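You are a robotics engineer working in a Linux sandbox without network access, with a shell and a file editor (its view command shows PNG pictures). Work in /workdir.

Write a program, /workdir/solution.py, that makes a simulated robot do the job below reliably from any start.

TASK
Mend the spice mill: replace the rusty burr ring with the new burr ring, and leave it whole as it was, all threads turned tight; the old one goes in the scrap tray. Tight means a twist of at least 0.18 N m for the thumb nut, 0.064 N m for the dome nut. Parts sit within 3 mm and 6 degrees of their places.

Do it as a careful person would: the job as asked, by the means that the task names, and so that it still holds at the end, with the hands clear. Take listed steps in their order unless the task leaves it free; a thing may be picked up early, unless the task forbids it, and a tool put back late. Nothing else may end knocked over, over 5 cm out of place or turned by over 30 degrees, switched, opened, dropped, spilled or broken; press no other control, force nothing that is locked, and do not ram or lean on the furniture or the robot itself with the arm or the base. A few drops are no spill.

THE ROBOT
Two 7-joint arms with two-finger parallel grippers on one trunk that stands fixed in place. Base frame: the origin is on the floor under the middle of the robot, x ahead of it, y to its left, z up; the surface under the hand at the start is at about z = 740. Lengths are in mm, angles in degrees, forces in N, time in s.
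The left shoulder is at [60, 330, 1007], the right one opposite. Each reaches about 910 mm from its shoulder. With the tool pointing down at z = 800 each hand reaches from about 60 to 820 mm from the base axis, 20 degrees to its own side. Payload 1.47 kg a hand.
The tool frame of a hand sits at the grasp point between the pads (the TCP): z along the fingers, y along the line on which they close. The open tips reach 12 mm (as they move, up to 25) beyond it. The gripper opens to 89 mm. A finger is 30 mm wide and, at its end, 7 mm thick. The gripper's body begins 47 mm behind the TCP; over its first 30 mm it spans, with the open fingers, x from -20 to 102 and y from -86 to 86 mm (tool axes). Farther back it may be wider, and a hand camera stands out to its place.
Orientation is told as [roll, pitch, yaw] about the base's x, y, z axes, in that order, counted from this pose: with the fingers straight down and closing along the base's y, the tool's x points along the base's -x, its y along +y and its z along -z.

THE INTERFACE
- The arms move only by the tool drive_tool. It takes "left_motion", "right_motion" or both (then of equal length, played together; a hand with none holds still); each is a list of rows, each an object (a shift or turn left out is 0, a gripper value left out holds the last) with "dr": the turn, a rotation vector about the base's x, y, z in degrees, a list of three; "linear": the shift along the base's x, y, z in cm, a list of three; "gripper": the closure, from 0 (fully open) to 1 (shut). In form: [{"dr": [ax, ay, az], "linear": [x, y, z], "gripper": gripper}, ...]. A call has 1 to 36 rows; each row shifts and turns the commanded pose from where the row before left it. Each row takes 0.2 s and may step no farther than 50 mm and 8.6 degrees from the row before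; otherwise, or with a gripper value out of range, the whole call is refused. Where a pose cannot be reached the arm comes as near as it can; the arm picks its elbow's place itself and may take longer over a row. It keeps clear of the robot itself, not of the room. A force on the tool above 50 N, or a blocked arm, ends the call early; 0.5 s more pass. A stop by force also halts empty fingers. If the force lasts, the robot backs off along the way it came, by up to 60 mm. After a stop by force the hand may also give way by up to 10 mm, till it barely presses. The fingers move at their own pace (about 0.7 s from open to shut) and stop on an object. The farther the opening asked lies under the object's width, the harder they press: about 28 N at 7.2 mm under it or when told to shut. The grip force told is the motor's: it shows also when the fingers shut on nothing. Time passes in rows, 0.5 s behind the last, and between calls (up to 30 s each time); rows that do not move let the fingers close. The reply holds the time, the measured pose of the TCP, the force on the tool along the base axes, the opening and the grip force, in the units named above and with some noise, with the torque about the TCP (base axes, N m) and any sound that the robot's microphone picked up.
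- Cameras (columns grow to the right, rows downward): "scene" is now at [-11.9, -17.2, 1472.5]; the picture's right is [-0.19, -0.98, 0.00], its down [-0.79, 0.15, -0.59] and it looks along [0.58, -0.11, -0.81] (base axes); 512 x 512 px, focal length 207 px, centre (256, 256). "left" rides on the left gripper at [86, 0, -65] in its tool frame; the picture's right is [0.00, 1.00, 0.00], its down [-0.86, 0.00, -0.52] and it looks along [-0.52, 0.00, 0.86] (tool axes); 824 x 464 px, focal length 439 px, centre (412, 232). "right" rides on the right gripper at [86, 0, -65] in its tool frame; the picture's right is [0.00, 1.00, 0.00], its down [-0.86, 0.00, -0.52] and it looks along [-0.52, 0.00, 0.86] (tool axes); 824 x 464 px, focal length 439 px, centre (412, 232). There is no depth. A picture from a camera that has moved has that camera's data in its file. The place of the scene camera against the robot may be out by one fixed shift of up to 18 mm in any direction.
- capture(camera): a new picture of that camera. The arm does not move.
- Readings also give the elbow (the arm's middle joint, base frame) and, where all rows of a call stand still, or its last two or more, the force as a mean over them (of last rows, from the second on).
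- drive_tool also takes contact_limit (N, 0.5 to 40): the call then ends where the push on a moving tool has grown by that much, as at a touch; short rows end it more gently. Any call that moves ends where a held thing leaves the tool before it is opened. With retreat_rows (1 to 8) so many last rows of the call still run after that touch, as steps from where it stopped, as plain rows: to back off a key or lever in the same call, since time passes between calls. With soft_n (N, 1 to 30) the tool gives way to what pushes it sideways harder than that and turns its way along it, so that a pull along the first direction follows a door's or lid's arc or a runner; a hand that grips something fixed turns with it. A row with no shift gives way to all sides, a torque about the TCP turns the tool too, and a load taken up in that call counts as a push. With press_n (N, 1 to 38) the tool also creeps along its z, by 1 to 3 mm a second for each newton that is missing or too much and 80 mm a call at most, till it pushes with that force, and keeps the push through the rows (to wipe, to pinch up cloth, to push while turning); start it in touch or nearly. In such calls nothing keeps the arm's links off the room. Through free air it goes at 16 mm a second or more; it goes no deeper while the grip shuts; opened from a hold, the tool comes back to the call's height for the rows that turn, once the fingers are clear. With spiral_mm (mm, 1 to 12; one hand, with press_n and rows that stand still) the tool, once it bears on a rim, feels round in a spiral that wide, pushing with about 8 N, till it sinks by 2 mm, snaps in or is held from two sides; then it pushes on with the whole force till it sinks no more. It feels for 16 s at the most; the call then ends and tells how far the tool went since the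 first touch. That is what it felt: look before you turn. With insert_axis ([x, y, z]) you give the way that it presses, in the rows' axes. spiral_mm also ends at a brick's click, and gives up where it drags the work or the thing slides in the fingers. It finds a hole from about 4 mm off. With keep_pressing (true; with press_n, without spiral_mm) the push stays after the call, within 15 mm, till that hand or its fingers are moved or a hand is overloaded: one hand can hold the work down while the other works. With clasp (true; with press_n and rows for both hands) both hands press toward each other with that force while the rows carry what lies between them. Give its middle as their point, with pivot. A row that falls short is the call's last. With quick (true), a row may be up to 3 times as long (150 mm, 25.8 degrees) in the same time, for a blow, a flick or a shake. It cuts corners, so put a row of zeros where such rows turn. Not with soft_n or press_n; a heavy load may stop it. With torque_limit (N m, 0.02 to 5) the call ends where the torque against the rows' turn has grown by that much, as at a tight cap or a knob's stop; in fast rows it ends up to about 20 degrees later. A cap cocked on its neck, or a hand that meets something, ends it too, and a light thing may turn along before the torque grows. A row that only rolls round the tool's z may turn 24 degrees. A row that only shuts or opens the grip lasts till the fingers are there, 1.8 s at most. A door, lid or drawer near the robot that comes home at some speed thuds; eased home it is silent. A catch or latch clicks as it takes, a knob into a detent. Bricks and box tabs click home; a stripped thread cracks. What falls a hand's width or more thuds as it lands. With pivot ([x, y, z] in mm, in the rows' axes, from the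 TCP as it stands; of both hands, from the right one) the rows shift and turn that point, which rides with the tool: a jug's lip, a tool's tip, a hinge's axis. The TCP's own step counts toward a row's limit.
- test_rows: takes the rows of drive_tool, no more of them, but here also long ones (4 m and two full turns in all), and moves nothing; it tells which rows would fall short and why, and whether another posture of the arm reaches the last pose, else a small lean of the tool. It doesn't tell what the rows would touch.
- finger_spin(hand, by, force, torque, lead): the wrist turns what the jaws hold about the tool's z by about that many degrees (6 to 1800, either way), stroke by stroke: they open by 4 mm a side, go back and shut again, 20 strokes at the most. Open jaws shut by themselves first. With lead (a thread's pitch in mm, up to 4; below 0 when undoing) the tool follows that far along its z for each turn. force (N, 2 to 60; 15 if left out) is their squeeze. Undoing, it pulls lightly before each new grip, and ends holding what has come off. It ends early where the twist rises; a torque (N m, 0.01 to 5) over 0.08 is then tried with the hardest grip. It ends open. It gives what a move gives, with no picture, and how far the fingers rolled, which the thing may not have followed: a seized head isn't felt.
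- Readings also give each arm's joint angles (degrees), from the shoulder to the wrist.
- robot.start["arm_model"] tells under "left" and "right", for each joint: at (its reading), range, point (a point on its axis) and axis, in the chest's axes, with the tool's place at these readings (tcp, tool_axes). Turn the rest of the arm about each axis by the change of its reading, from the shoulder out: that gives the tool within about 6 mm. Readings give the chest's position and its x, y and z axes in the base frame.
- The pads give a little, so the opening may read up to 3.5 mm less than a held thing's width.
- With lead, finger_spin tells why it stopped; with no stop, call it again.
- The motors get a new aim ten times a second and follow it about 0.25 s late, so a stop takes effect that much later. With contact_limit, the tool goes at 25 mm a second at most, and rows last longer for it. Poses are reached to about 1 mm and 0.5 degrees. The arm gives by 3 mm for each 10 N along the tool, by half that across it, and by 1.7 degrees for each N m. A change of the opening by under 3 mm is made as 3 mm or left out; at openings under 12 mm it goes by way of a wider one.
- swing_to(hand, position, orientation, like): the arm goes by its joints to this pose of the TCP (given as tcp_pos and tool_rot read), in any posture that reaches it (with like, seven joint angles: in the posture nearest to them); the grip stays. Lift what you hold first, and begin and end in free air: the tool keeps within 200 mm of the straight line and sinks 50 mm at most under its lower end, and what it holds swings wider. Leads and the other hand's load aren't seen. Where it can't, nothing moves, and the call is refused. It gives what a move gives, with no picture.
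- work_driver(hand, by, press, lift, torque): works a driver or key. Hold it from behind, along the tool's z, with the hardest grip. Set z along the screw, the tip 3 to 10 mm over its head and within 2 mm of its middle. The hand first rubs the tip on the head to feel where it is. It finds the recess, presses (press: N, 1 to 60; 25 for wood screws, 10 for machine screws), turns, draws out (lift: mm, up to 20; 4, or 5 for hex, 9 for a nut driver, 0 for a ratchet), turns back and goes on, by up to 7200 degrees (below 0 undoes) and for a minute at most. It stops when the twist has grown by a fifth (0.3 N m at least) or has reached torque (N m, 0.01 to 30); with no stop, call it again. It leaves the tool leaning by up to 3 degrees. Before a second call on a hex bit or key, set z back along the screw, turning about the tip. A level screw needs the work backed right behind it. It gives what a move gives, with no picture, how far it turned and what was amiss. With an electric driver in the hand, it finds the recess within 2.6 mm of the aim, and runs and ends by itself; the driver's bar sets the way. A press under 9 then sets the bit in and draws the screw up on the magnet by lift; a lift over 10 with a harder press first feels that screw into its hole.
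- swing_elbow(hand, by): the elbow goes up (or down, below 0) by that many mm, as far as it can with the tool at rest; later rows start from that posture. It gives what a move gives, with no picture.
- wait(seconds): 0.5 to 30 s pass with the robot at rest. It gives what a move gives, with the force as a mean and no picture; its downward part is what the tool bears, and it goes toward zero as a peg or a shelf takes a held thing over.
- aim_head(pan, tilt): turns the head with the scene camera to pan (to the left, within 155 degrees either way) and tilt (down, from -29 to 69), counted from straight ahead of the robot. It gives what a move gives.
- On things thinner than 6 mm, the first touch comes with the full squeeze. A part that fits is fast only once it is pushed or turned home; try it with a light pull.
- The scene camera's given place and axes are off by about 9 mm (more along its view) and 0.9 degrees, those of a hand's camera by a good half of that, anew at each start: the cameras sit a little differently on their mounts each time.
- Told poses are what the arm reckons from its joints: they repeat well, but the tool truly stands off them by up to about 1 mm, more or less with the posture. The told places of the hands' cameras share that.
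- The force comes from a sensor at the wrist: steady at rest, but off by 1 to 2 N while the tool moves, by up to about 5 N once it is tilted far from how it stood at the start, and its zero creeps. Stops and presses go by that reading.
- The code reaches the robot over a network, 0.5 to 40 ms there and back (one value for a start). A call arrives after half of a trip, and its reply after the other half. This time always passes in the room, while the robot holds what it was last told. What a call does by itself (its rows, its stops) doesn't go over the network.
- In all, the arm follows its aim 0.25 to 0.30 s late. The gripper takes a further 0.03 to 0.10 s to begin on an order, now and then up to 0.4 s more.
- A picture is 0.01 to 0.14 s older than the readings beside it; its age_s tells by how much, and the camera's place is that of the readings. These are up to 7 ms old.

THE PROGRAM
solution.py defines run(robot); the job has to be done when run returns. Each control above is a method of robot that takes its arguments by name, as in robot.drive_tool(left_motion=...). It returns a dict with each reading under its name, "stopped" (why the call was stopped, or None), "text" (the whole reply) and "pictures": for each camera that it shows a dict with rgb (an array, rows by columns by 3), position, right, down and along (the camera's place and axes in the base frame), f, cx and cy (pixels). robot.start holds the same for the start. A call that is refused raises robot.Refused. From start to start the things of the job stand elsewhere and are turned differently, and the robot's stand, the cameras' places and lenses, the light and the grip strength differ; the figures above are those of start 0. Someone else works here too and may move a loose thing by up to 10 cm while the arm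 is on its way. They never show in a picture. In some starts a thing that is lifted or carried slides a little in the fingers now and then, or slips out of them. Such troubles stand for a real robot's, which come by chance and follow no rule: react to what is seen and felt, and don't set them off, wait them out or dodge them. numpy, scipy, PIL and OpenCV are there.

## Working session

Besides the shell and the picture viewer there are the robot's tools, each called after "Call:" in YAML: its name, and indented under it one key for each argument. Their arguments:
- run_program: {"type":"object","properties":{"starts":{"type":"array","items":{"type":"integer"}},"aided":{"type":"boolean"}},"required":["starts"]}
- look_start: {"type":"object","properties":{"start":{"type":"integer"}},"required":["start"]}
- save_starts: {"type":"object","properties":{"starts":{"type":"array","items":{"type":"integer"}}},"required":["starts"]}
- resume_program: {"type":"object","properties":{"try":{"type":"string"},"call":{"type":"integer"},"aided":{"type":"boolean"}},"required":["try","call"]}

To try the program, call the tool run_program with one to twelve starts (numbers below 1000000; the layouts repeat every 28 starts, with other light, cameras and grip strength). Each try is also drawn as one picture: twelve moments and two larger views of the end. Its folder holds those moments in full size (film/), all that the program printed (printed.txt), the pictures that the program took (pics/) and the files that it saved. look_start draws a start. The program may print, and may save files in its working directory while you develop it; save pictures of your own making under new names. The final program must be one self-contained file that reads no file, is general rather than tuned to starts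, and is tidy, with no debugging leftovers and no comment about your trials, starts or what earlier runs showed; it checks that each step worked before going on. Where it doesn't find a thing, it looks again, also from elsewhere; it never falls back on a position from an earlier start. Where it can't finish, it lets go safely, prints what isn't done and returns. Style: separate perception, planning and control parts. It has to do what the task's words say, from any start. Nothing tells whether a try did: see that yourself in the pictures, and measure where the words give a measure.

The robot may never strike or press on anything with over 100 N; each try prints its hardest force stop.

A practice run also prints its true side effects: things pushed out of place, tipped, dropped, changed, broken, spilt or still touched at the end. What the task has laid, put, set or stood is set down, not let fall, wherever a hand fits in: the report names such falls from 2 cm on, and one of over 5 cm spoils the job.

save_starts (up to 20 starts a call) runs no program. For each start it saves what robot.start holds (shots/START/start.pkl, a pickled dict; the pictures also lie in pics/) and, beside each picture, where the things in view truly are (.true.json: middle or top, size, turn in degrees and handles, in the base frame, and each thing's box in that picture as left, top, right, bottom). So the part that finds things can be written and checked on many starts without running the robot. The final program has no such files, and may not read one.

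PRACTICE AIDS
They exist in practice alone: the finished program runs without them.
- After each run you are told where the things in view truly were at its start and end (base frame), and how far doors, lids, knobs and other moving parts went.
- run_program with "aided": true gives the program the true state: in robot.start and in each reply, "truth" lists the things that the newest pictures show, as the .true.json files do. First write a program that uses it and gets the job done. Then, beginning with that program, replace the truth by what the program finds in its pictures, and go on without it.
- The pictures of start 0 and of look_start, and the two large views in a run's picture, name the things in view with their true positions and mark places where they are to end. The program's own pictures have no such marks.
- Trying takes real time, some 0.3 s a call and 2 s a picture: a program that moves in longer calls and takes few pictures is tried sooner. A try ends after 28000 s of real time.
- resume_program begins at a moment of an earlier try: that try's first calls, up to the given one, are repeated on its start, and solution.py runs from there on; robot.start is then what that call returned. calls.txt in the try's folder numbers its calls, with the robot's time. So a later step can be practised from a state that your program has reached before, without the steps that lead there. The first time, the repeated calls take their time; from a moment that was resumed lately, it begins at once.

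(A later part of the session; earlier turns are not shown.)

```bash
cd /workdir && ls && wc -l src/*.py && cat build.sh && cat src/a_*.py src/b_*.py
```

```text
__pycache__
build.sh
dev
pics
runs
shots
solution.py
src
start0
  186 src/a_geometry.py
  203 src/b_things.py
  328 src/c_vision.py
  270 src/d_scene.py
  361 src/e_plan.py
  332 src/f_control.py
  469 src/g_job.py
 2149 total
#!/bin/bash
# build.sh [final | probe | replay FOLDER CALLS]
cd /workdir; cat src/*.py > solution.py
if [ "$1" = replay ]; then echo "_REPLAY=('/workdir/runs/$2',$3)" >> solution.py; fi
if [ "$1" != final ]; then cat dev/probe.py >> solution.py; fi
python -m py_compile solution.py && wc -l solution.py
"""Mends the spice mill: takes it apart, swaps the burr ring and puts it together again.

Parts of this file: geometry and the shapes of things, perception, planning, control, and the job.
Lengths are in mm, angles in degrees, forces in N; poses are 4 x 4 matrices.
"""
import collections
import functools
import itertools

import cv2
import numpy as np
from scipy import ndimage
from scipy.spatial.transform import Rotation

# ======================================================================================
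# Geometry
# ======================================================================================

UP = np.array([0.0, 0.0, 1.0])


def pose(position=(0, 0, 0), rotation=None):
    result = np.eye(4)
    result[:3, 3] = position
    if rotation is not None:
        result[:3, :3] = rotation
    return result


def shift(x=0.0, y=0.0, z=0.0):
    return pose((x, y, z))


def turn(axis, degrees):
    """A turn about 'x', 'y', 'z' or a unit vector through the origin."""
    axis = np.eye(3)['xyz'.index(axis)] if isinstance(axis, str) else np.asarray(axis, float)
    return pose(rotation=cv2.Rodrigues(axis * np.radians(degrees))[0])


def inverse(frame):
    return pose(-frame[:3, :3].T @ frame[:3, 3], frame[:3, :3].T)


def apply(frame, points):
    return np.asarray(points, float) @ frame[:3, :3].T + frame[:3, 3]


def nudge(step):
    """The pose of a small motion: a shift and a rotation vector in radians."""
    return pose(step[:3], cv2.Rodrigues(np.array(step[3:], float))[0])


def turn_between(first, second):
    """The rotation vector, in degrees and base axes, from one pose to another."""
    return Rotation.from_matrix(second[:3, :3] @ first[:3, :3].T).as_rotvec(degrees=True)


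def distance(first, second):
    return float(np.linalg.norm(first[:3, 3] - second[:3, 3]))


def angle_between(first, second):
    return float(np.linalg.norm(turn_between(first, second)))


def raised(frame, height):
    return shift(z=height) @ frame


def unit(vector):
    return vector / (np.linalg.norm(vector) + 1e-9)


def wrap(degrees, period=360.0):
    return (degrees + period / 2) % period - period / 2


def bearing(vector):
    return float(np.degrees(np.arctan2(vector[1], vector[0])))


def heading(degrees):
    return np.array([np.cos(np.radians(degrees)), np.sin(np.radians(degrees)), 0.0])


def yaw_of(frame):
    return bearing(frame[:3, 1]) - 90


def tilt_of(frame):
    return float(np.degrees(np.arccos(np.clip(frame[2, 2], -1, 1))))


def upright(position, yaw=0.0):
    return pose(position) @ turn('z', yaw)


def attitude(yaw, lean=0.0):
    """The tool pointing down, with its body leant toward the yaw and its camera on the other side."""
    return turn('z', yaw) @ turn('y', lean + 180)


def circle(radius, corners=48, phase=0.0):
    angles = np.radians(phase + np.arange(corners) * 360 / corners)
    return np.reshape(radius, (-1, 1)) * np.column_stack([np.cos(angles), np.sin(angles)])


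def hexagon(across_flats, corners=6):
    """A hexagon with flats facing +x and -x, drawn with a multiple of six points."""
    angles = 30 + np.arange(corners) * 360 / corners
    return circle(across_flats / 2 / np.cos(np.radians(wrap(angles, 60))), corners, 30)


def rectangle(x0, x1, y0, y1):
    return np.array([[x1, y0], [x1, y1], [x0, y1], [x0, y0]], float)


class Shape:
    """A surface of flat faces, with each edge and the normals of the two faces that meet in it."""

    def __init__(self, triangles, edges, normals):
        self.triangles, self.edges, self.normals = triangles, edges, normals

    def __add__(self, other):
        return Shape(np.concatenate([self.triangles, other.triangles]), np.concatenate([self.edges, other.edges]),
                     np.concatenate([self.normals, other.normals]))

    @property
    def corners(self):
        return self.edges.reshape(-1, 3)

    def radius(self):
        """Half the largest extent."""
        return float(np.ptp(self.corners, axis=0).max() / 2)

    def middle(self):
        return (self.corners.min(0) + self.corners.max(0)) / 2

    def points(self):
        """Points all over the surface, at most about 8 mm apart."""
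        weights = np.array([(i, j, 12 - i - j) for i in range(13) for j in range(13 - i)]) / 12
        points = (weights @ self.triangles).reshape(-1, 3)
        points = points[np.argsort(-np.linalg.norm(points - self.middle, axis=1))]
        return points[np.unique(np.floor(points / [8, 8, 4]).astype(int), axis=0, return_index=True)[1]]

    def placed(self, frame):
        return Shape(apply(frame, self.triangles), apply(frame, self.edges), self.normals @ frame[:3, :3].T)

    def outline(self, eye, crease=40.0):
        """The edges that draw the shape for an eye: its silhouette and the creases that face the eye."""
        facing = np.einsum('nkj,nj->nk', self.normals, eye - self.edges.mean(1)) > 0
        sharp = np.sum(self.normals[:, 0] * self.normals[:, 1], 1) < np.cos(np.radians(crease))
        return self.edges[(facing[:, 0] != facing[:, 1]) | (sharp & facing.all(1))]


def loft(loops, hollow=False):
    """A solid through (outline, height) loops that go up its outside, and down its bore if it is hollow."""
    rings = [np.column_stack([outline, np.full(len(outline), float(z))]) for outline, z in loops]
    if hollow:
        rings = [rings[-1]] + rings + [rings[0]]
    else:
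        rings = [np.broadcast_to(rings[0].mean(0), rings[0].shape)] + rings
        rings.append(np.broadcast_to(rings[-1].mean(0), rings[-1].shape))
    rings = np.array(rings)
    ahead = np.roll(rings, -1, 1)
    a, b, c, d = rings[:-1], ahead[:-1], ahead[1:], rings[1:]
    normals = np.cross(c - a, d - b)
    normals /= np.linalg.norm(normals, axis=2, keepdims=True)
    first = 1 if hollow else 0
    edges = [np.stack([a[1:], b[1:]], 2), np.stack([a[first:], d[first:]], 2)]
    sides = [np.stack([normals[:-1], normals[1:]], 2), np.stack([normals, np.roll(normals, 1, 1)], 2)[first:]]
    triangles = np.concatenate([np.stack(corners, 2)[first:] for corners in ((a, b, c), (a, c, d))]).reshape(-1, 3, 3)
    areas = np.linalg.norm(np.cross(triangles[:, 1] - triangles[:, 0], triangles[:, 2] - triangles[:, 0]), axis=1)
    return Shape(triangles[areas > 1e-6], np.concatenate(edges).reshape(-1, 2, 3),
                 np.concatenate(sides).reshape(-1, 2, 3))


def lathe(profile, corners=32, hollow=False):
    return loft([(circle(radius, corners), z) for radius, z in profile], hollow)


def prism(outline, z0, z1):
    return loft([(outline, z0), (outline, z1)])


# ======================================================================================
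# The things of the job. The mill's frame lies on its axis, in the top of the wooden box;
# a part's frame lies on its axis, in its underside.
# ======================================================================================

TABLE_HEIGHT = 740.0
BOX_HEIGHT = 82.0
STUDS = ((52.0, 52.0), (-52.0, -52.0))
LEDGES = ((-40.0, 40.0), (40.0, -40.0))
STUD_HEIGHT = 18.0
PLATE = 4.0
BOSS_TOP = 72.0
HUB_HEIGHT = 7.0
SPINDLE_TOP = 90.5
SOCKET_DEPTH = 12.0
RING_HEIGHT = 26.0
KNOB = np.array([-80.0, 0.0, 26.0])
TRAY_FLOOR = 4.0
PADS = shift(z=17)


def dome_profile(radius, z0, z1):
    return [(radius * np.cos(a), z0 + (z1 - z0) * np.sin(a)) for a in np.radians([0, 20, 40, 60, 80])]


def rounded_rectangle(x, y, radius):
    arc = circle(radius, 16)
    corners = np.roll(rectangle(radius - x, x - radius, radius - y, y - radius), -1, 0)
    return np.concatenate([arc[np.arange(4 * k, 4 * k + 5) % 16] + corner for k, corner in enumerate(corners)])


def box_shape():
    wall, socket = circle(66 / np.cos(np.radians(wrap(np.arange(24) * 15.0, 90))), 24), hexagon(44.8, 24)
    socket = np.roll(socket, 2, 0)
    shape = loft([(wall, 8 - BOX_HEIGHT), (wall, 0), (socket, 0), (socket, -SOCKET_DEPTH)])
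    return shape + prism(rectangle(-80, 80, -80, 80), -BOX_HEIGHT, 8 - BOX_HEIGHT)


def hopper_shape():
    shape = prism(rectangle(-65, 65, -65, 65), 0, PLATE)
    for stud in STUDS:
        shape += lathe([(4, PLATE - 0.1), (4, PLATE + 0.05)], 16).placed(shift(*stud))
    shape += lathe([(30.5, PLATE), (30.5, 23.5), (43, 50), (43, 56), (39.8, 56), (28, 23.5), (28, PLATE)], 40, True)
    shape += prism(rectangle(-40, 40, -5.1, 5.1), 51, 55.9)
    return shape + lathe([(11, 48), (11, BOSS_TOP), (5.6, BOSS_TOP), (5.6, 48)], 24, True)


def crank_shape():
    hub, hole = circle(11, 24, 30), hexagon(8.8, 24)
    shape = loft([(hub, 0), (hub, 6.7), (hole, 6.7), (hole, 0)], True)
    shape += prism(rectangle(-88, -8, -7, 7), 0.6, 5.8)
    knob = lathe([(5.8, 5.8), (5.8, 10.8), (12, 18.4)] + dome_profile(12, 32.8, 39.8), 24)
    return shape + knob.placed(shift(KNOB[0]))


def spindle_shape():
    shank = hexagon(8.2, 24)
    cone, shaft, thread, tip = (circle(radius, 24, 30) for radius in (14.5, 5, 3, 2.7))
    return loft([(cone, -SOCKET_DEPTH), (shaft, 9), (shaft, 73), (shank, 73), (shank, 78), (thread, 78),
                 (thread, SPINDLE_TOP - 0.7), (tip, SPINDLE_TOP)])


BOX = box_shape()
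STUD = lathe([(3, 0), (3, STUD_HEIGHT - 0.7), (2.7, STUD_HEIGHT)], 16)
HOPPER = hopper_shape()
CRANK = crank_shape()
SPINDLE = spindle_shape()
SHANK = prism(hexagon(8.2), 73.5, 78)
SPINDLE_THREAD = lathe([(3, 78), (3, SPINDLE_TOP)])
THUMB_NUT = lathe([(6.3, 0), (6.3, 4), (13.2, 4), (13.2, 14), (3.25, 14), (3.25, 0)], 32, True)
DOME_NUT = lathe([(11.7, 0), (11.7, 12)] + dome_profile(11.2, 12, 20)[1:], 24)
RING = loft([(hexagon(44, 36), 0), (hexagon(44, 36), RING_HEIGHT), (circle(18.6, 36, 30), RING_HEIGHT),
             (circle(15, 36, 30), 0)], True)
TRAY = loft([(rounded_rectangle(60 - inset, 50 - inset, 12.5 - inset), z) for inset, z in (
    (9, 0), (4, 1.5), (1, 5), (0, 10), (0, 25), (3, 25), (3, 12), (4, 8), (7, 5), (11, TRAY_FLOOR))])


def tip_depth(gap):
    """How far the fingertips reach beyond the TCP at this opening."""
    return float(np.interp(gap, [0, 14, 25, 36, 49, 67, 89], [24.3, 25.4, 25.1, 24.5, 23.2, 19.4, 12.2]))


def finger_shape(gap):
    """Both fingers with their knuckles in the tool's frame."""
    tip, inner, knuckle = tip_depth(gap), gap / 2 - 0.5, float(np.interp(gap, [30, 89], [68, 88]))
    finger = loft([(rectangle(-15.5, 15.5, inner, outer), z) for outer, z in (
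        (knuckle, -70), (knuckle, tip - 58), (inner + 18, tip - 42), (inner + 14, tip - 18), (inner + 8.5, tip - 17),
        (inner + 8.5, tip))])
    return finger + finger.placed(turn('z', 180))


@functools.lru_cache(None)
def hand_shape(gap):
    """The fingers, the gripper's body with its camera, and the wrist."""
    shape = finger_shape(gap)
    for x0, x1, y, z0, z1 in ((-24, 24, 48, -150, -46), (-52, -20, 25, -110, -75), (20, 102, 18, -85, -50),
                              (-45, 45, 45, -300, -150)):
        shape += prism(rectangle(x0, x1, -y, y), z0, z1)
    return shape


class Thing:
    """Something in the scene. It lies by itself, or rides on a carrier: another thing or a hand.

    It looks the same after a turn by its period; 0 stands for any turn. A lost thing has to be looked for,
    and a fallen one may not be standing upright.
    """

    def __init__(self, name, shape, period):
        self.name, self.shape, self.period = name, shape, period
        self.carrier = self.local = None
        self.lost = self.fallen = False

    @property
    def known(self):
        return self.local is not None and not self.lost

    @property
    def pose(self):
        return self.local if self.carrier is None else self.carrier.pose @ self.local

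    @property
    def centre(self):
        return apply(self.pose, self.shape.middle)

    def put(self, frame, carrier=None):
        self.carrier, self.lost = carrier, False
        self.local = frame if carrier is None else inverse(carrier.pose) @ frame


# Where a fallen part is taken to turn it over: the pads close along the frame's y, on the width.
# The tilts about that axis are those at which the part can come to rest.
Handle = collections.namedtuple('Handle', 'frame width tilts')


class Part(Thing):
    """A part that comes off the mill.

    It sits on its base at a height, meets it on the way down within its depth of that seat, and is well
    clear of it when lifted by its rise. Its grips are poses of the tool in its own frame, with its girth
    between the pads. Spare grips can move it about, but not bring it to its seat.
    """

    PLAY = 14.0

    def __init__(self, name, shape, period, base, height, depth, rise, girth, grips, spare_grips, handle):
        super().__init__(name, shape, period)
        self.base, self.height, self.depth, self.rise = base, height, depth, rise
        self.girth, self.grips, self.spare_grips, self.handle = girth, grips, spare_grips, handle

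    @property
    def width(self):
        return self.handle.width if self.fallen else self.girth

    @property
    def opening(self):
        return self.width + self.PLAY

    @property
    def seat(self):
        return self.base.pose @ shift(z=self.height)

    @property
    def mounted(self):
        return self.carrier is self.base

    @property
    def well_held(self):
        """Whether the hand that carries it has it nearly as in one of its grips."""
        held = inverse(self.local)
        return any(abs(tilt_of(held) - tilt_of(grip)) < 7 and np.linalg.norm(((held - grip) @ PADS)[:3, 3] * [2, 2, 1]) < 7
                   for grip in self.grips)

    def resting(self, frame, *more):
        """A frame of the part, shifted so that it stands over the origin, with any more points on or above z = 0."""
        lowest = apply(frame, np.concatenate([self.shape.corners, *more]))[:, 2].min()
        return shift(*-apply(frame, self.shape.middle)[:2], -lowest) @ frame


class Nut(Part):
    """A nut with a 1 mm thread, whose turns are also the mm from where the thread begins to the seat.

    It is turned in strokes of a span, and home to a firm twist, well above the one that counts as tight.
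    """

    PLAY = 10.0

    def __init__(self, name, shape, base, height, depth, girth, waist, turns, span, tight, firm):
        self.grip_height = waist + 20
        grips = [shift(z=self.grip_height) @ attitude(yaw) for yaw in range(0, 360, 30)]
        spare_grips = [shift(z=waist) @ attitude(yaw, lean) @ shift(8, 0, -21)
                       for lean in (0, 25) for yaw in range(0, 360, 30)]
        super().__init__(name, shape, 0, base, height, depth, depth + 18, girth, grips, spare_grips,
                         Handle(shift(z=waist), girth, (90, 180)))
        self.turns, self.span, self.tight, self.firm = turns, span, tight, firm


def ring_grips(*leans):
    """Grips on two flats of a ring. Only with the hand leant well over does the spindle pass the gripper's body."""
    return [shift(z=RING_HEIGHT) @ attitude(yaw, lean) @ shift(0.15 * min(lean, 40), 0, max(-10 - lean / 4, -17))
            for lean in leans for yaw in range(30, 390, 60)]
```

```bash
cd /workdir && cat src/e_*.py
```

```text
# ======================================================================================
# Planning: reach, clearance, routes, grips and places to put things down
# ======================================================================================

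FULL_GAP = 88.8
HOVER = 45.0
DETOUR = 4.0


class Trouble(Exception):
    """A step didn't work out as planned."""


class Arm:
    """What an arm can reach, reckoned with its elbow up."""

    SPARE = 8.0

    def __init__(self, start, side):
        model = start['arm_model'][side]
        joints, axis = np.array(model['point'], float), np.array(model['tool_axes'][2], float)
        self.shoulder = np.array(start['chest position'], float) + joints[0]
        self.upper, self.fore = np.linalg.norm(joints[3] - joints[0]), np.linalg.norm(joints[4] - joints[3])
        self.droop = np.degrees(np.arccos(abs(unit(joints[4] - joints[3]) @ model['axis'][4])))
        self.length = (model['tcp'] - joints[4]) @ axis
        self.offset = np.linalg.norm(model['tcp'] - joints[4] - self.length * axis)
        self.side = 1 if side == 'left' else -1
        self.home = self.facing([330, 420 * self.side, 1100], 180 - 120 * self.side)

    def azimuth(self, position):
        return bearing(np.asarray(position) - self.shoulder)

    def facing(self, position, roll, lean=0.0):
        """The tool at a position, with its wrist rolled from 0 to 360."""
        return pose(position) @ attitude(self.azimuth(position) + roll, lean)

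    def wrist(self, tool):
        axis = tool[:3, 2]
        out = tool[:3, 3] - self.length * axis - self.shoulder
        return self.shoulder + out - self.offset * unit(out - (out @ axis) * axis)

    def elbow(self, tool):
        out = self.wrist(tool) - self.shoulder
        span, along = np.linalg.norm(out), unit(out)
        ahead = np.clip((span ** 2 + self.upper ** 2 - self.fore ** 2) / (2 * span), -self.upper, self.upper)
        return self.shoulder + ahead * along + np.sqrt(self.upper ** 2 - ahead ** 2) * unit(UP - along[2] * along)

    def margin(self, tool):
        """How much farther the arm could stretch."""
        return self.upper + self.fore - np.linalg.norm(self.wrist(tool) - self.shoulder)

    def wrist_angles(self, tool):
        """The roll of the tool, from 0 to 360, and its bend from the forearm."""
        wrist = self.wrist(tool)
        forearm = apply(turn(heading(self.azimuth(wrist) + 90), self.droop), unit(wrist - self.elbow(tool)))
        hinge = np.cross(forearm, tool[:3, 2])
        return (np.degrees(np.arctan2(-hinge @ tool[:3, 0], hinge @ tool[:3, 1])) % 360,
                np.degrees(np.arccos(np.clip(forearm @ tool[:3, 2], -1, 1))))

    def within_reach(self, tool, most=25.0, spare=SPARE):
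        """The tool, tipped about its pads toward the shoulder by as little as brings it within reach."""
        pads = pose((tool @ PADS)[:3, 3])
        axis = heading(self.azimuth(tool[:3, 3]) - 90)
        for tip in np.arange(0, most + 0.1, 0.5):
            tipped = pads @ turn(axis, tip) @ inverse(pads) @ tool
            if self.margin(tipped) >= spare:
                break
        return tipped

    def strain(self, tool):
        """How awkward a pose is: 0 at ease, infinite beyond reach."""
        tipped = self.within_reach(tool, 4)
        margin, (roll, bend) = self.margin(tipped), self.wrist_angles(tipped)
        excess = np.array([(40 - margin) / (40 - self.SPARE), (margin - 380) / 100, (abs(roll - 180) - 125) / 40,
                           (35 - bend) / 27, (bend - 120) / 40])
        if excess.max() > 1:
            return np.inf
        return np.maximum(excess, 0).sum() + 2 * angle_between(tool, tipped)

    def bones(self, tool):
        """Points along the forearm and the hand."""
        joints = [self.elbow(tool), self.wrist(tool), *apply(tool, [[0, 0, -self.length], [0, 0, -60]])]
        return np.concatenate([np.linspace(first, second, 6) for first, second in zip(joints, joints[1:])])

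    def path(self, start, goal, step):
        """Poses on the straight way to a goal, turning the way round that the wrist allows."""
        winding = [self.azimuth(self.wrist(tool)) + self.wrist_angles(tool)[0] for tool in (start, goal)]
        spin = wrap(yaw_of(goal) - yaw_of(start))
        spin += 360 * round((winding[1] - winding[0] - spin) / 360)
        first, last = (turn('z', -yaw_of(tool)) @ pose(rotation=tool[:3, :3]) for tool in (start, goal))
        tip = np.radians(turn_between(first, last))
        count = int(np.ceil(max(1, distance(start, goal) / step, np.hypot(spin, np.degrees(np.linalg.norm(tip))) / 6.5)))
        poses = [upright(start[:3, 3] + share * (goal - start)[:3, 3], yaw_of(start) + share * spin)
                 @ nudge([0, 0, 0, *(share * tip)]) @ first for share in np.arange(1, count) / count]
        return [self.within_reach(tool) if abs(spin) > 20 else tool for tool in poses] + [goal]


class Obstacles:
    """The heights to stay above. Ground that wasn't seen to be bare is taken to rise steeply."""

    def __init__(self, table, things, arm, other_hand=None):
        self.table, self.arm = table, arm
        self.bones = other_hand and other_hand.arm.bones(other_hand.pose)
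        self.tight = table.tops(things + [other_hand] if other_hand else things)
        self.loose = ndimage.maximum_filter(self.tight, 7)
        self.doubt = self.table.height + np.minimum(1.5 * self.table.strangeness, 280)

    def passable(self, points):
        cells, heights = self.table.index(points), points[:, 2]
        return np.all(heights > np.maximum(self.loose[cells] + 9, self.doubt[cells] - 10))

    def hazard(self, points):
        """How near to harm it is to bring these points down: 0 in the clear, infinite in a known thing."""
        cells, heights = self.table.index(points), points[:, 2]
        if np.any(heights < self.tight[cells] - 1.5):
            return np.inf
        close = (heights < self.loose[cells]) & (self.loose[cells] > self.table.height)
        return max(np.max(self.doubt[cells] - heights), 0) / 20 + 0.6 * close.any()

    def crowding(self, tool):
        """How near the arm comes to the other one."""
        if self.bones is None:
            return 0.0
        apart = np.linalg.norm(self.arm.bones(tool)[:, None] - self.bones, axis=2).min()
        return np.inf if apart < 130 else max(200 - apart, 0) / 25


Choice = collections.namedtuple('Choice', 'cost hand tool')


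def cheapest(choices, what):
    best = min(choices, key=lambda choice: choice.cost, default=None)
    if best is None or not np.isfinite(best.cost):
        raise Trouble(f'found no way to {what}')
    return best


def alike(frame, period):
    """The poses in which a thing of this period looks as it does in a frame."""
    return [frame @ turn('z', yaw) for yaw in range(0, 360, period or 30)]


class Planner:
    """Chooses hands, poses and routes from what is known of the scene; moves nothing."""

    def __init__(self, scene):
        self.scene = scene

    def obstacles_now(self, hand):
        scene = self.scene
        return Obstacles(scene.table, scene.things(hand.load), hand.arm, scene.other_hand(hand))

    def obstacles_for(self, hand, part):
        """What is in the way when a part is on the table: the other hand for the dome nut, a bare mill for a ring."""
        scene = self.scene
        gone = [other for other in scene.parts if other.carrier and part.shape is RING]
        return Obstacles(scene.table, scene.things(part, *gone), hand.arm,
                         scene.other_hand(hand) if part is scene.dome_nut else None)

    def route(self, hand, goal, gap):
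        """The corners of the lowest clear way to a goal: straight up, across and straight down."""
        obstacles = self.obstacles_now(hand)
        body = hand_shape(round(gap)).points
        if hand.load:
            body = np.concatenate([body, apply(hand.load.local, hand.load.shape.points)])
        lowest = max(hand.aim[2, 3], goal[2, 3])
        for height in np.arange(lowest, max(lowest, self.scene.table.height + 420) + 1, 8):
            up, over = (hand.arm.within_reach(raised(tool, height - tool[2, 3])) for tool in (hand.aim, goal))
            if all(obstacles.passable(apply(tool, body)) for tool in [up, *hand.arm.path(up, over, 12)]):
                return up, over, hand.arm.within_reach(goal)
        raise Trouble('found no clear way for the hand')

    def views_round_mill(self, hand):
        """Poses above the mill from which the hand's camera sees it from all round."""
        arm = hand.arm
        return [arm.facing(apply(self.scene.mill.pose, [0, 0, 160]), 180 + arm.side * roll, lean)
                for roll, lean in ((-135, 0), (-45, 0), (-30, 30), (45, 0), (120, 0))]

    def lookouts(self, hand, place, rolls, height):
        """Poses, at a height over a place or as much higher as is clear, from which the hand's camera sees it."""
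        obstacles, body, tools = self.obstacles_now(hand), hand_shape(round(FULL_GAP)).points, []
        for roll in rolls:
            for rise in range(0, 160, 20):
                tool = hand.arm.within_reach(hand.arm.facing(place + (height + rise) * UP, roll), spare=30)
                if np.isfinite(hand.arm.strain(tool) + obstacles.crowding(tool)) and obstacles.passable(apply(tool, body)):
                    tools.append(tool)
                    break
        return tools

    @staticmethod
    def effort(hand, tool, rise):
        """The cost of working at a pose and straight above it."""
        return max(hand.arm.strain(tool), hand.arm.strain(raised(tool, rise)))

    @staticmethod
    def reluctance(hand):
        """A hand whose camera is not yet calibrated is used only where it is clearly better."""
        return 0.0 if hand.camera.calibrated else 2.5

    def stroke_middle(self, hand, nut):
        """The tool on a seated nut, halfway through a stroke; at a stud it keeps its camera off the hopper."""
        position = apply(nut.seat, [0, 0, nut.grip_height])
        if nut is self.scene.dome_nut:
            return hand.arm.facing(position, 180)
        return pose(position) @ attitude(bearing(self.scene.mill.pose[:3, 3] - position))

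    def stroke_end(self, hand, nut, way, height=0.0):
        """The tool at the anticlockwise (1) or clockwise (-1) end of a stroke, on a nut at a height over its seat."""
        return raised(self.stroke_middle(hand, nut), height) @ turn('z', -way * nut.span / 2)

    def nut_effort(self, hand, nut):
        return max(self.effort(hand, self.stroke_end(hand, nut, way), nut.turns + 4) for way in (-1, 1))

    def thumb_nut_hand(self, nut):
        return cheapest((Choice(self.nut_effort(hand, nut) + self.reluctance(hand), hand, None)
                         for hand in self.scene.hands), f'reach a {nut.name}').hand

    def crank_hands(self):
        """The hand that works on the dome nut and the crank, and the one that holds the crank's knob."""
        scene = self.scene
        grip = scene.crank.pose @ scene.crank.grips[0]
        choices = [Choice(max(self.nut_effort(worker, scene.dome_nut), self.effort(worker, grip, scene.crank.rise))
                          + self.reluctance(worker) + min(hold.cost for hold in self.holds(holder)), worker, holder)
                   for worker, holder in (scene.hands, scene.hands[::-1])]
        return cheapest(choices, 'hold the crank and turn the dome nut')[1:]

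    def holds(self, hand):
        """Grips on the crank's knob from beyond it, with the hand lying low and its camera underneath."""
        crank = self.scene.crank
        knob = pose(apply(crank.pose, KNOB))
        tools = [knob @ attitude(yaw_of(crank.pose) + hand.arm.side * -swing, -60) @ shift(z=-13)
                 for swing in (20, 0, 35)]
        return [Choice(0.5 * rank + max(hand.arm.strain(tool), hand.arm.strain(tool @ shift(z=-70))), hand, tool)
                for rank, tool in enumerate(tools)]

    def grip_cost(self, hand, obstacles, part, frame, grip):
        """The cost of holding a part in a frame, to take it up from there or to leave it there."""
        tool = frame @ grip
        cost = self.effort(hand, tool, HOVER / 2)
        if np.isfinite(cost):
            cost += obstacles.crowding(tool) + obstacles.hazard(apply(tool, hand_shape(round(part.opening)).points))
        return cost

    def grip_on_mill(self, part, hands):
        """The hand and the grip that lift a part off the mill and can take it to where it goes."""
        scene = self.scene
        choices = [Choice(self.effort(hand, part.pose @ grip, part.rise) + self.reluctance(hand), hand, grip)
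                   for hand in hands for grip in part.grips]
        best = Choice(np.inf, None, None)
        for cost, hand, grip in sorted(choices, key=lambda choice: choice.cost):
            if cost >= best.cost:
                break
            if part is scene.old_ring:
                cost += min(spot.cost for spot in self.tray_spots(hand, grip))
            if part is scene.hopper:
                cost += max(self.parking(hand, part, grip, self.reserved(part)).cost - 4, 0)
            best = min(best, Choice(cost, hand, grip), key=lambda choice: choice.cost)
        return cheapest([best], f'take the {part.name} off the mill')

    def grip_on_table(self, part, hands, seats=()):
        """The hand and the grip that take a loose part up, so that it can go to one of the seats."""
        choices = []
        for hand in hands:
            obstacles = self.obstacles_for(hand, part)
            onward = [(grip, min((self.effort(hand, seat @ grip, part.rise) for seat in seats), default=0))
                      for grip in part.grips]
            onward += [(grip, DETOUR if seats else 0) for grip in part.spare_grips]
            choices += [Choice(self.grip_cost(hand, obstacles, part, part.pose, grip) + cost + self.reluctance(hand),
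                               hand, grip) for grip, cost in onward if np.isfinite(cost)]
        return cheapest(choices, f'take up the {part.name}')

    def grip_to_turn_over(self, part):
        """The hand and the grip that take a fallen part by its handle, so that it can be turned most upright."""
        ground = apply(part.pose, part.shape.corners)[:, 2].min()
        fingers, grips = finger_shape(part.width).corners, []
        for frame in alike(part.pose, part.period):
            handle = frame @ part.handle.frame
            for half, lean in itertools.product((0, 180), (0, -20, -30, 20, 40)) if abs(handle[2, 1]) < 0.3 else ():
                tool = pose(handle[:3, 3]) @ attitude(yaw_of(handle) + half, lean) @ shift(lean / 4, 0, -17)
                tool = raised(tool, max(ground + 1.5 - apply(tool, fingers)[:, 2].min(), 0))
                grips.append(inverse(part.pose) @ tool)
        choices = []
        for hand in self.scene.hands:
            obstacles = self.obstacles_for(hand, part)
            choices += [Choice(self.grip_cost(hand, obstacles, part, part.pose, grip) + self.reluctance(hand)
                               + tilt_of(self.turned_over(part, grip)) / 8, hand, grip) for grip in grips]
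        return cheapest(choices, f'take up the fallen {part.name}')

    @staticmethod
    def turned_over(part, grip):
        """The most upright stance that leaning the hand can give a part at the table."""
        frame = min((attitude(0, lean) @ inverse(grip) for lean in range(-28, 63, 5)), key=tilt_of)
        return part.resting(frame, apply(grip, hand_shape(round(part.opening)).corners))

    def ledge(self, hand, grip):
        """The tool's pose that stands the new ring on a free corner of the mill's box."""
        ring = self.scene.new_ring
        obstacles = self.obstacles_for(hand, ring)
        frames = [frame for ledge in LEDGES for frame in alike(self.scene.mill.pose @ shift(*ledge), 60)]
        return cheapest((Choice(self.grip_cost(hand, obstacles, ring, frame, grip) + frame[0, 3] / 100, hand, frame @ grip)
                         for frame in frames), 'stand the ring on the box').tool

    def tray_spots(self, hand, grip):
        """The ways to stand the old ring in the middle of the tray; each holds the tool's pose."""
        ring = self.scene.old_ring
        obstacles = self.obstacles_for(hand, ring)
        return [Choice(self.grip_cost(hand, obstacles, ring, frame, grip), hand, frame @ grip)
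                for frame in alike(raised(self.scene.tray.pose, TRAY_FLOOR), 30)]

    def parking(self, hand, part, grip, reserved=(), shunned=()):
        """The best way to stand a part on bare table: far from its edge, below reserved points, off shunned places."""
        table = self.scene.table
        obstacles = self.obstacles_for(hand, part)
        ceiling = np.full(table.bare.shape, np.inf)
        for points in reserved:
            np.minimum.at(ceiling, table.index(points), points[:, 2] - 6)
        ceiling = ndimage.minimum_filter(ceiling, 5)
        stance = self.turned_over(part, grip) if part.fallen else part.resting(np.eye(4))
        solid, grip = apply(stance, part.shape.points), stance @ grip
        width = np.ptp(solid[:, :2], axis=0).min() / 2
        apart = table.distance_from(obstacles.tight > table.height)
        room = np.minimum(table.room, apart + 12)
        fits = (table.room >= max(16, 0.4 * width)) & (apart >= width)
        places = table.cells[::2, ::2][fits[::2, ::2]]
        costs = (np.linalg.norm((places - self.scene.mill.pose[:3, 3])[:, :2], axis=1) / 150
                 + np.maximum(max(64 if part.fallen else 36, width) - room[table.index(places)], 0) / 10
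                 + np.maximum(120 - table.inland[table.index(places)], 0) / 35)
        for place in shunned:
            costs[np.linalg.norm((places - place)[:, :2], axis=1) < 40] = np.inf
        best = Choice(np.inf, hand, None)
        for k in np.argsort(costs):
            if costs[k] >= best.cost:
                break
            if hand.arm.margin(pose(places[k]) @ grip) < -25:
                continue
            for frame in alike(upright(places[k], yaw_of(self.scene.mill.pose)), 15 if width > 30 else 30):
                points = apply(frame, solid)
                if np.all(points[:, 2] < ceiling[table.index(points)]):
                    cost = costs[k] + obstacles.hazard(points) + abs(wrap(yaw_of(frame @ grip) - yaw_of(hand.aim))) / 400
                    if cost < best.cost:
                        cost += self.grip_cost(hand, obstacles, part, frame, grip)
                    if cost < best.cost:
                        best = Choice(cost, hand, frame @ grip)
        return best

    def reserved(self, part):
        """The room that a parked part has to leave for the rings and for the hopper."""
        scene, clouds = self.scene, []
        ring, hopper = scene.new_ring, scene.hopper
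        if not ring.mounted and part is not ring:
            _, hand, grip = self.grip_on_table(ring, scene.hands, alike(ring.seat, 60))
            clouds.append(apply(ring.pose @ grip, hand_shape(ring.opening).points))
        if scene.old_ring.mounted and hopper.mounted and part is not hopper:
            _, hand, grip = self.grip_on_mill(hopper, scene.hands)
            tool = self.parking(hand, hopper, grip, clouds).tool
            clouds += [apply(tool @ inverse(grip), HOPPER.points), apply(tool, hand_shape(hopper.opening).points)]
            _, hand, grip = self.grip_on_mill(scene.old_ring, scene.hands)
            clouds.append(apply(cheapest(self.tray_spots(hand, grip), 'reach the tray').tool, hand_shape(ring.opening).points))
        return clouds
```

```bash
cd /workdir && cat src/f_*.py
```

```text
# ======================================================================================
# Control: the hands
# ======================================================================================

SQUEEZE = 9.0
STILL = {}


class Slip(Trouble):
    """A held part has left the fingers."""


class Rig:
    """The robot and its latest readings."""

    def __init__(self, robot):
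        self.robot, self.readings = robot, dict(robot.start)

    def call(self, control, **arguments):
        reply = getattr(self.robot, control)(**arguments)
        self.readings.update(reply)
        return reply


def grip_row(gap):
    return {'gripper': float(np.clip(1 - gap / FULL_GAP, 0, 1))}


def rows_along(poses):
    return [{'linear': ((there - here)[:3, 3] / 10).tolist(), 'dr': turn_between(here, there).tolist()}
            for here, there in zip(poses, poses[1:])]


class Hand:
    """One arm with its gripper and camera. Its aim is the pose that it was last told to take."""

    def __init__(self, rig, side):
        self.rig, self.side = rig, side
        self.arm = Arm(rig.readings, side)
        self.camera = Camera()
        self.aim = self.pose
        self.load = None
        self.zero = np.zeros(4)

    def read(self, name):
        return np.array(self.rig.readings[f'{self.side}_{name}'], float)

    @property
    def pose(self):
        rotation = Rotation.from_euler('xyz', self.read('tool_rot'), degrees=True).as_matrix()
        return pose(self.read('tcp_pos'), rotation) @ turn('y', 180)

    @property
    def gap(self):
        return float(self.read('finger_gap'))

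    @property
    def push(self):
        return self.read('contact_force') - self.zero[:3]

    @property
    def twist(self):
        """The torque on the tool about the upright."""
        return float(self.read('torque')[2] - self.zero[3])

    @property
    def shape(self):
        return hand_shape(round(self.gap))

    def look(self):
        picture = self.rig.call('capture', camera=self.side)['pictures'][self.side]
        return View(picture, self.camera, self.read('tcp_pos'), self.gap)

    def drive(self, rows, **options):
        """Plays rows; returns why they were stopped, or None."""
        for first in range(0, len(rows), 36):
            reply = self.rig.call('drive_tool', **{f'{self.side}_motion': rows[first:first + 36]}, **options)
            if reply['stopped']:
                break
        for row in rows:
            rotation = Rotation.from_rotvec(row.get('dr', [0, 0, 0]), degrees=True).as_matrix()
            self.aim = pose(self.aim[:3, 3] + 10 * np.array(row.get('linear', [0, 0, 0])), rotation @ self.aim[:3, :3])
        if reply['stopped'] or 'press_n' in options or 'out of reach' in reply['text'] or not self.at(self.aim, 4):
            self.aim = self.pose
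        self.check_load()
        return reply['stopped']

    def check_load(self):
        part = self.load
        if part and self.gap < part.width - SQUEEZE / 2:
            part.put(part.pose)
            self.load, part.lost, part.fallen = None, True, True
            raise Slip(f'the {part.name} slipped out of the fingers')

    def rows(self, start, goal, step):
        return rows_along([start, *self.arm.path(start, goal, step)])

    def at(self, goal, slack=1.2):
        return distance(self.pose, goal) < slack and angle_between(self.pose, goal) < 0.7 * slack

    def go(self, goal, step=30.0, slack=1.2, **options):
        """Moves straight through free air, and makes sure that the tool got there."""
        for attempt in range(4):
            if self.at(goal, slack if attempt else 0.5):
                return
            if attempt == 2:
                self.ease()
            if attempt:
                self.aim = self.pose
            stopped = self.drive(self.rows(self.aim, goal, step) + [STILL], **options)
            if stopped and 'force' in stopped:
                raise Trouble(f'the {self.side} hand met something on its way')
        if not self.at(goal, 2.5 * slack):
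            raise Trouble(f'the {self.side} hand did not get where it was sent')

    def follow(self, corners, gap=None):
        """Travels up, across and down, feeling its way on the last stretch."""
        up, over, goal = corners
        step = 22.0 if self.load else 35.0
        if not self.at(up, 3):
            self.go(up, step, 3)
        if gap is not None:
            self.set_gap(gap)
        self.go(over, step, 3)
        self.ease()
        if distance(over, goal) > 70:
            self.go(self.arm.within_reach(raised(goal, 60)), step, 3)
        self.go(goal, 5, contact_limit=10)

    def swing(self, goal, joints):
        """Goes by the joints to a pose, in the posture nearest to the given one."""
        angles = Rotation.from_matrix((goal @ turn('y', 180))[:3, :3]).as_euler('xyz', degrees=True)
        try:
            self.rig.call('swing_to', hand=self.side, position=goal[:3, 3].tolist(), orientation=angles.tolist(),
                          like=[float(joint) for joint in joints])
        except self.rig.robot.Refused:
            return False
        self.aim = goal.copy() if self.at(goal, 1) else self.pose
        self.check_load()
        return True

    def ease(self):
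        """Brings an elbow that has drifted sideways back up, in small steps that leave the tool in place."""
        drift = np.inf
        for _ in range(6):
            joints = self.read('joint angles')
            if not 20 < abs(joints[2]) < drift - 2:
                return
            drift = abs(joints[2])
            joints[[0, 2]] += np.clip(joints[2], -20, 20) * np.array([1, -1])
            if not self.swing(self.aim, joints):
                return

    def swing_home(self):
        """Goes from any start to the home pose, by a way that stays high."""
        home, side = self.arm.home, self.arm.side
        self.go(raised(self.aim, max(home[2, 3] + 40 - self.aim[2, 3], 0)), slack=10)
        joints = [-side * self.arm.azimuth(home[:3, 3]), -35, 0, 125, 0, 95, -120]
        if not self.swing(raised(home, 40), joints):
            self.go(pose(raised(home, 40)[:3, 3], self.aim[:3, :3]), slack=40)
            self.swing(raised(home, 40), joints)
        self.go(home, slack=3)

    def set_gap(self, gap):
        if abs(gap - self.gap) > 1.5:
            self.drive([grip_row(gap)])

    def close_on(self, width, squeeze=SQUEEZE):
        """Shuts the fingers; tells whether something of this width is between them."""
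        self.drive([grip_row(width - squeeze)])
        return -SQUEEZE / 2 < self.gap - width < 4

    def take(self, part):
        """From now on the part rides in this hand, and its loss is noticed."""
        part.put(part.pose, self)
        self.load = part

    def release(self, frame, carrier=None):
        part, self.load = self.load, None
        part.put(frame, carrier)
        self.set_gap(part.opening)

    def feel_to(self, goal, limit, slow):
        """Moves toward a goal, slowly on the last stretch, till it touches; returns how far it stopped short."""
        goal = self.arm.within_reach(goal, 4)
        for attempt in range(5):
            before, way = self.pose, (goal - self.aim)[:3, 3]
            near, rows = self.aim, []
            if attempt == 0 and np.linalg.norm(way) > slow + 4:
                near = pose(goal[:3, 3] - slow * unit(way), goal[:3, :3])
                rows = self.rows(self.aim, near, 4.5)
            stopped = self.drive(rows + self.rows(near, goal, 1.2), contact_limit=limit)
            if not stopped or distance(self.pose, goal) < 1 or (attempt and distance(before, self.pose) < 1):
                break
        return distance(self.pose, goal)

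    def lift(self, height, limit):
        """Pulls straight up; tells whether nothing held the hand back."""
        goal = self.arm.within_reach(raised(self.aim, height), 4)
        for _ in range(3):
            stopped = self.drive(self.rows(self.aim, goal, 3 if limit > 5 else 1.5) + [STILL], contact_limit=limit)
            if not stopped or 'force' in stopped:
                break
        return distance(self.pose, goal) < 3

    def spiral(self, width):
        """Feels round for the hole that the held part goes into."""
        self.drive([STILL] * 3, press_n=6, spiral_mm=width, insert_axis=[0, 0, -1])

    def circle(self, centre, degrees, step):
        """Takes the tool round the upright through a centre."""
        axis, count = pose(centre[:3, 3]), int(np.ceil(abs(degrees) / step))
        poses = [axis @ turn('z', degrees * k / count) @ inverse(axis) @ self.aim for k in range(count + 1)]
        self.drive(rows_along(poses))

    def roll_rows(self, degrees, step):
        """Rows that turn the tool about its own axis; anticlockwise as seen from above counts up."""
        count = int(np.ceil(abs(degrees) / step))
        return [{'dr': (-self.aim[:3, 2] * degrees / count).tolist()} for _ in range(count)]

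    def tare(self):
        """Takes the sensor's zero from the last readings; the hand has to be at rest in free air."""
        self.zero = np.array([*self.read('contact_force'), self.read('torque')[2]])

    def loosen(self):
        """Opens fingers that are shut on something which the hand doesn't carry."""
        if not self.load and self.read('grip_force') > 8:
            self.set_gap(self.gap + 10)


class Strokes:
    """Turns a nut stroke by stroke, anticlockwise (way 1) or clockwise (-1), from the tool's pose at a start.

    The hand follows the thread up or down by a travel in mm, and moves to the nut's axis where it feels a push.
    """

    def __init__(self, hand, nut, start, way, travel):
        self.hand, self.nut, self.start, self.way, self.travel = hand, nut, start.copy(), way, travel
        self.turned = 0.0

    @property
    def done(self):
        """How far the present stroke has come."""
        middle = self.way * self.nut.span / 2
        return self.way * (middle + wrap(yaw_of(self.hand.aim) - yaw_of(self.start) - middle))

    @property
    def turns(self):
        return (self.turned + self.done) / 360

    def count(self, turns):
        return int(turns * 360 / self.nut.span)

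    def roll(self, angle, gap, step=22.0, goal=None, **options):
        """Sets the fingers, rolls to an angle of the stroke and on to any goal; tells whether a twist stopped it."""
        hand = self.hand
        for _ in range(4):
            degrees = self.way * (angle - self.done)
            ending = [STILL] if goal is None else hand.rows(hand.aim @ turn('z', -degrees), goal, 5)
            stopped = hand.drive([grip_row(gap), *hand.roll_rows(degrees, step), *ending], **options)
            if not stopped or 'torque' in stopped:
                return bool(stopped)
            if 'force' in stopped:
                break
        raise Trouble(f'the hand was held up while turning the {self.nut.name}')

    def advance(self, angle, squeeze=SQUEEZE, step=22.0, **options):
        twisted = self.roll(angle, self.nut.width - squeeze, step, **options)
        if not -SQUEEZE / 2 < self.hand.gap - self.nut.width < 4:
            raise Trouble(f'the {self.nut.name} is not between the fingers')
        return twisted

    def go_back(self):
        """Opens the fingers and returns to the start of a stroke."""
        push = self.hand.push * [1, 1, 0]
        if np.linalg.norm(push) > 2.5:
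            self.start[:3, 3] += unit(push) * min(0.15 * np.linalg.norm(push), 1.2)
        self.turned += self.done
        self.roll(0, self.nut.width + 8, goal=raised(self.start, self.way * min(self.turned / 360, self.travel)))

    def undo(self):
        """Unscrews till a light pull lifts the nut off; it is then in the hand."""
        hand, nut = self.hand, self.nut
        for _ in range(self.count(nut.turns + 4)):
            self.advance(nut.span)
            nut.put(raised(nut.seat, nut.turns - self.travel + min(self.turns, self.travel)), nut.base)
            if self.turns > nut.turns + 0.6 and self.pull():
                return
            self.go_back()
        raise Trouble(f'the {nut.name} does not come off')

    def pull(self):
        hand, nut, before = self.hand, self.nut, self.hand.aim.copy()
        frame = nut.pose
        hand.take(nut)
        if hand.lift(14, 3.5):
            return True
        hand.go(before, 3, slack=2)
        hand.load = None
        nut.put(frame, nut.base)
        return False

    def do_up(self):
        """Screws on with an easy grip, briskly at first and then feeling for the seat; returns the last twist."""
        hand, nut = self.hand, self.nut
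        for _ in range(self.count(nut.turns + 3)):
            self.go_back()
            if self.turns + nut.span / 360 < nut.turns - 0.7:
                felt = self.advance(nut.span, 6) or hand.twist > 0.15
            else:
                hand.close_on(nut.width, 6)
                felt = self.advance(nut.span, 6, 7, torque_limit=0.08) or hand.twist > 0.1
            twist = felt and self.tighten()
            if twist:
                return twist
        raise Trouble(f'the {nut.name} does not come tight')

    def tighten(self):
        """Turns on in small steps with a hard grip; returns the twist once it is firm, or None if it stays slack."""
        nut, twists = self.nut, [0.0]
        for _ in range(24):
            if self.done > nut.span - 2:
                self.go_back()
            self.advance(self.done + 3)
            twists.append(self.hand.twist)
            if min(twists[-2:]) > nut.firm or min(twists[-8:]) > nut.tight + 0.03:
                return min(twists[-2:])
            if len(twists) > 8 and max(twists[-8:]) < 0.05:
                break
        return None
```

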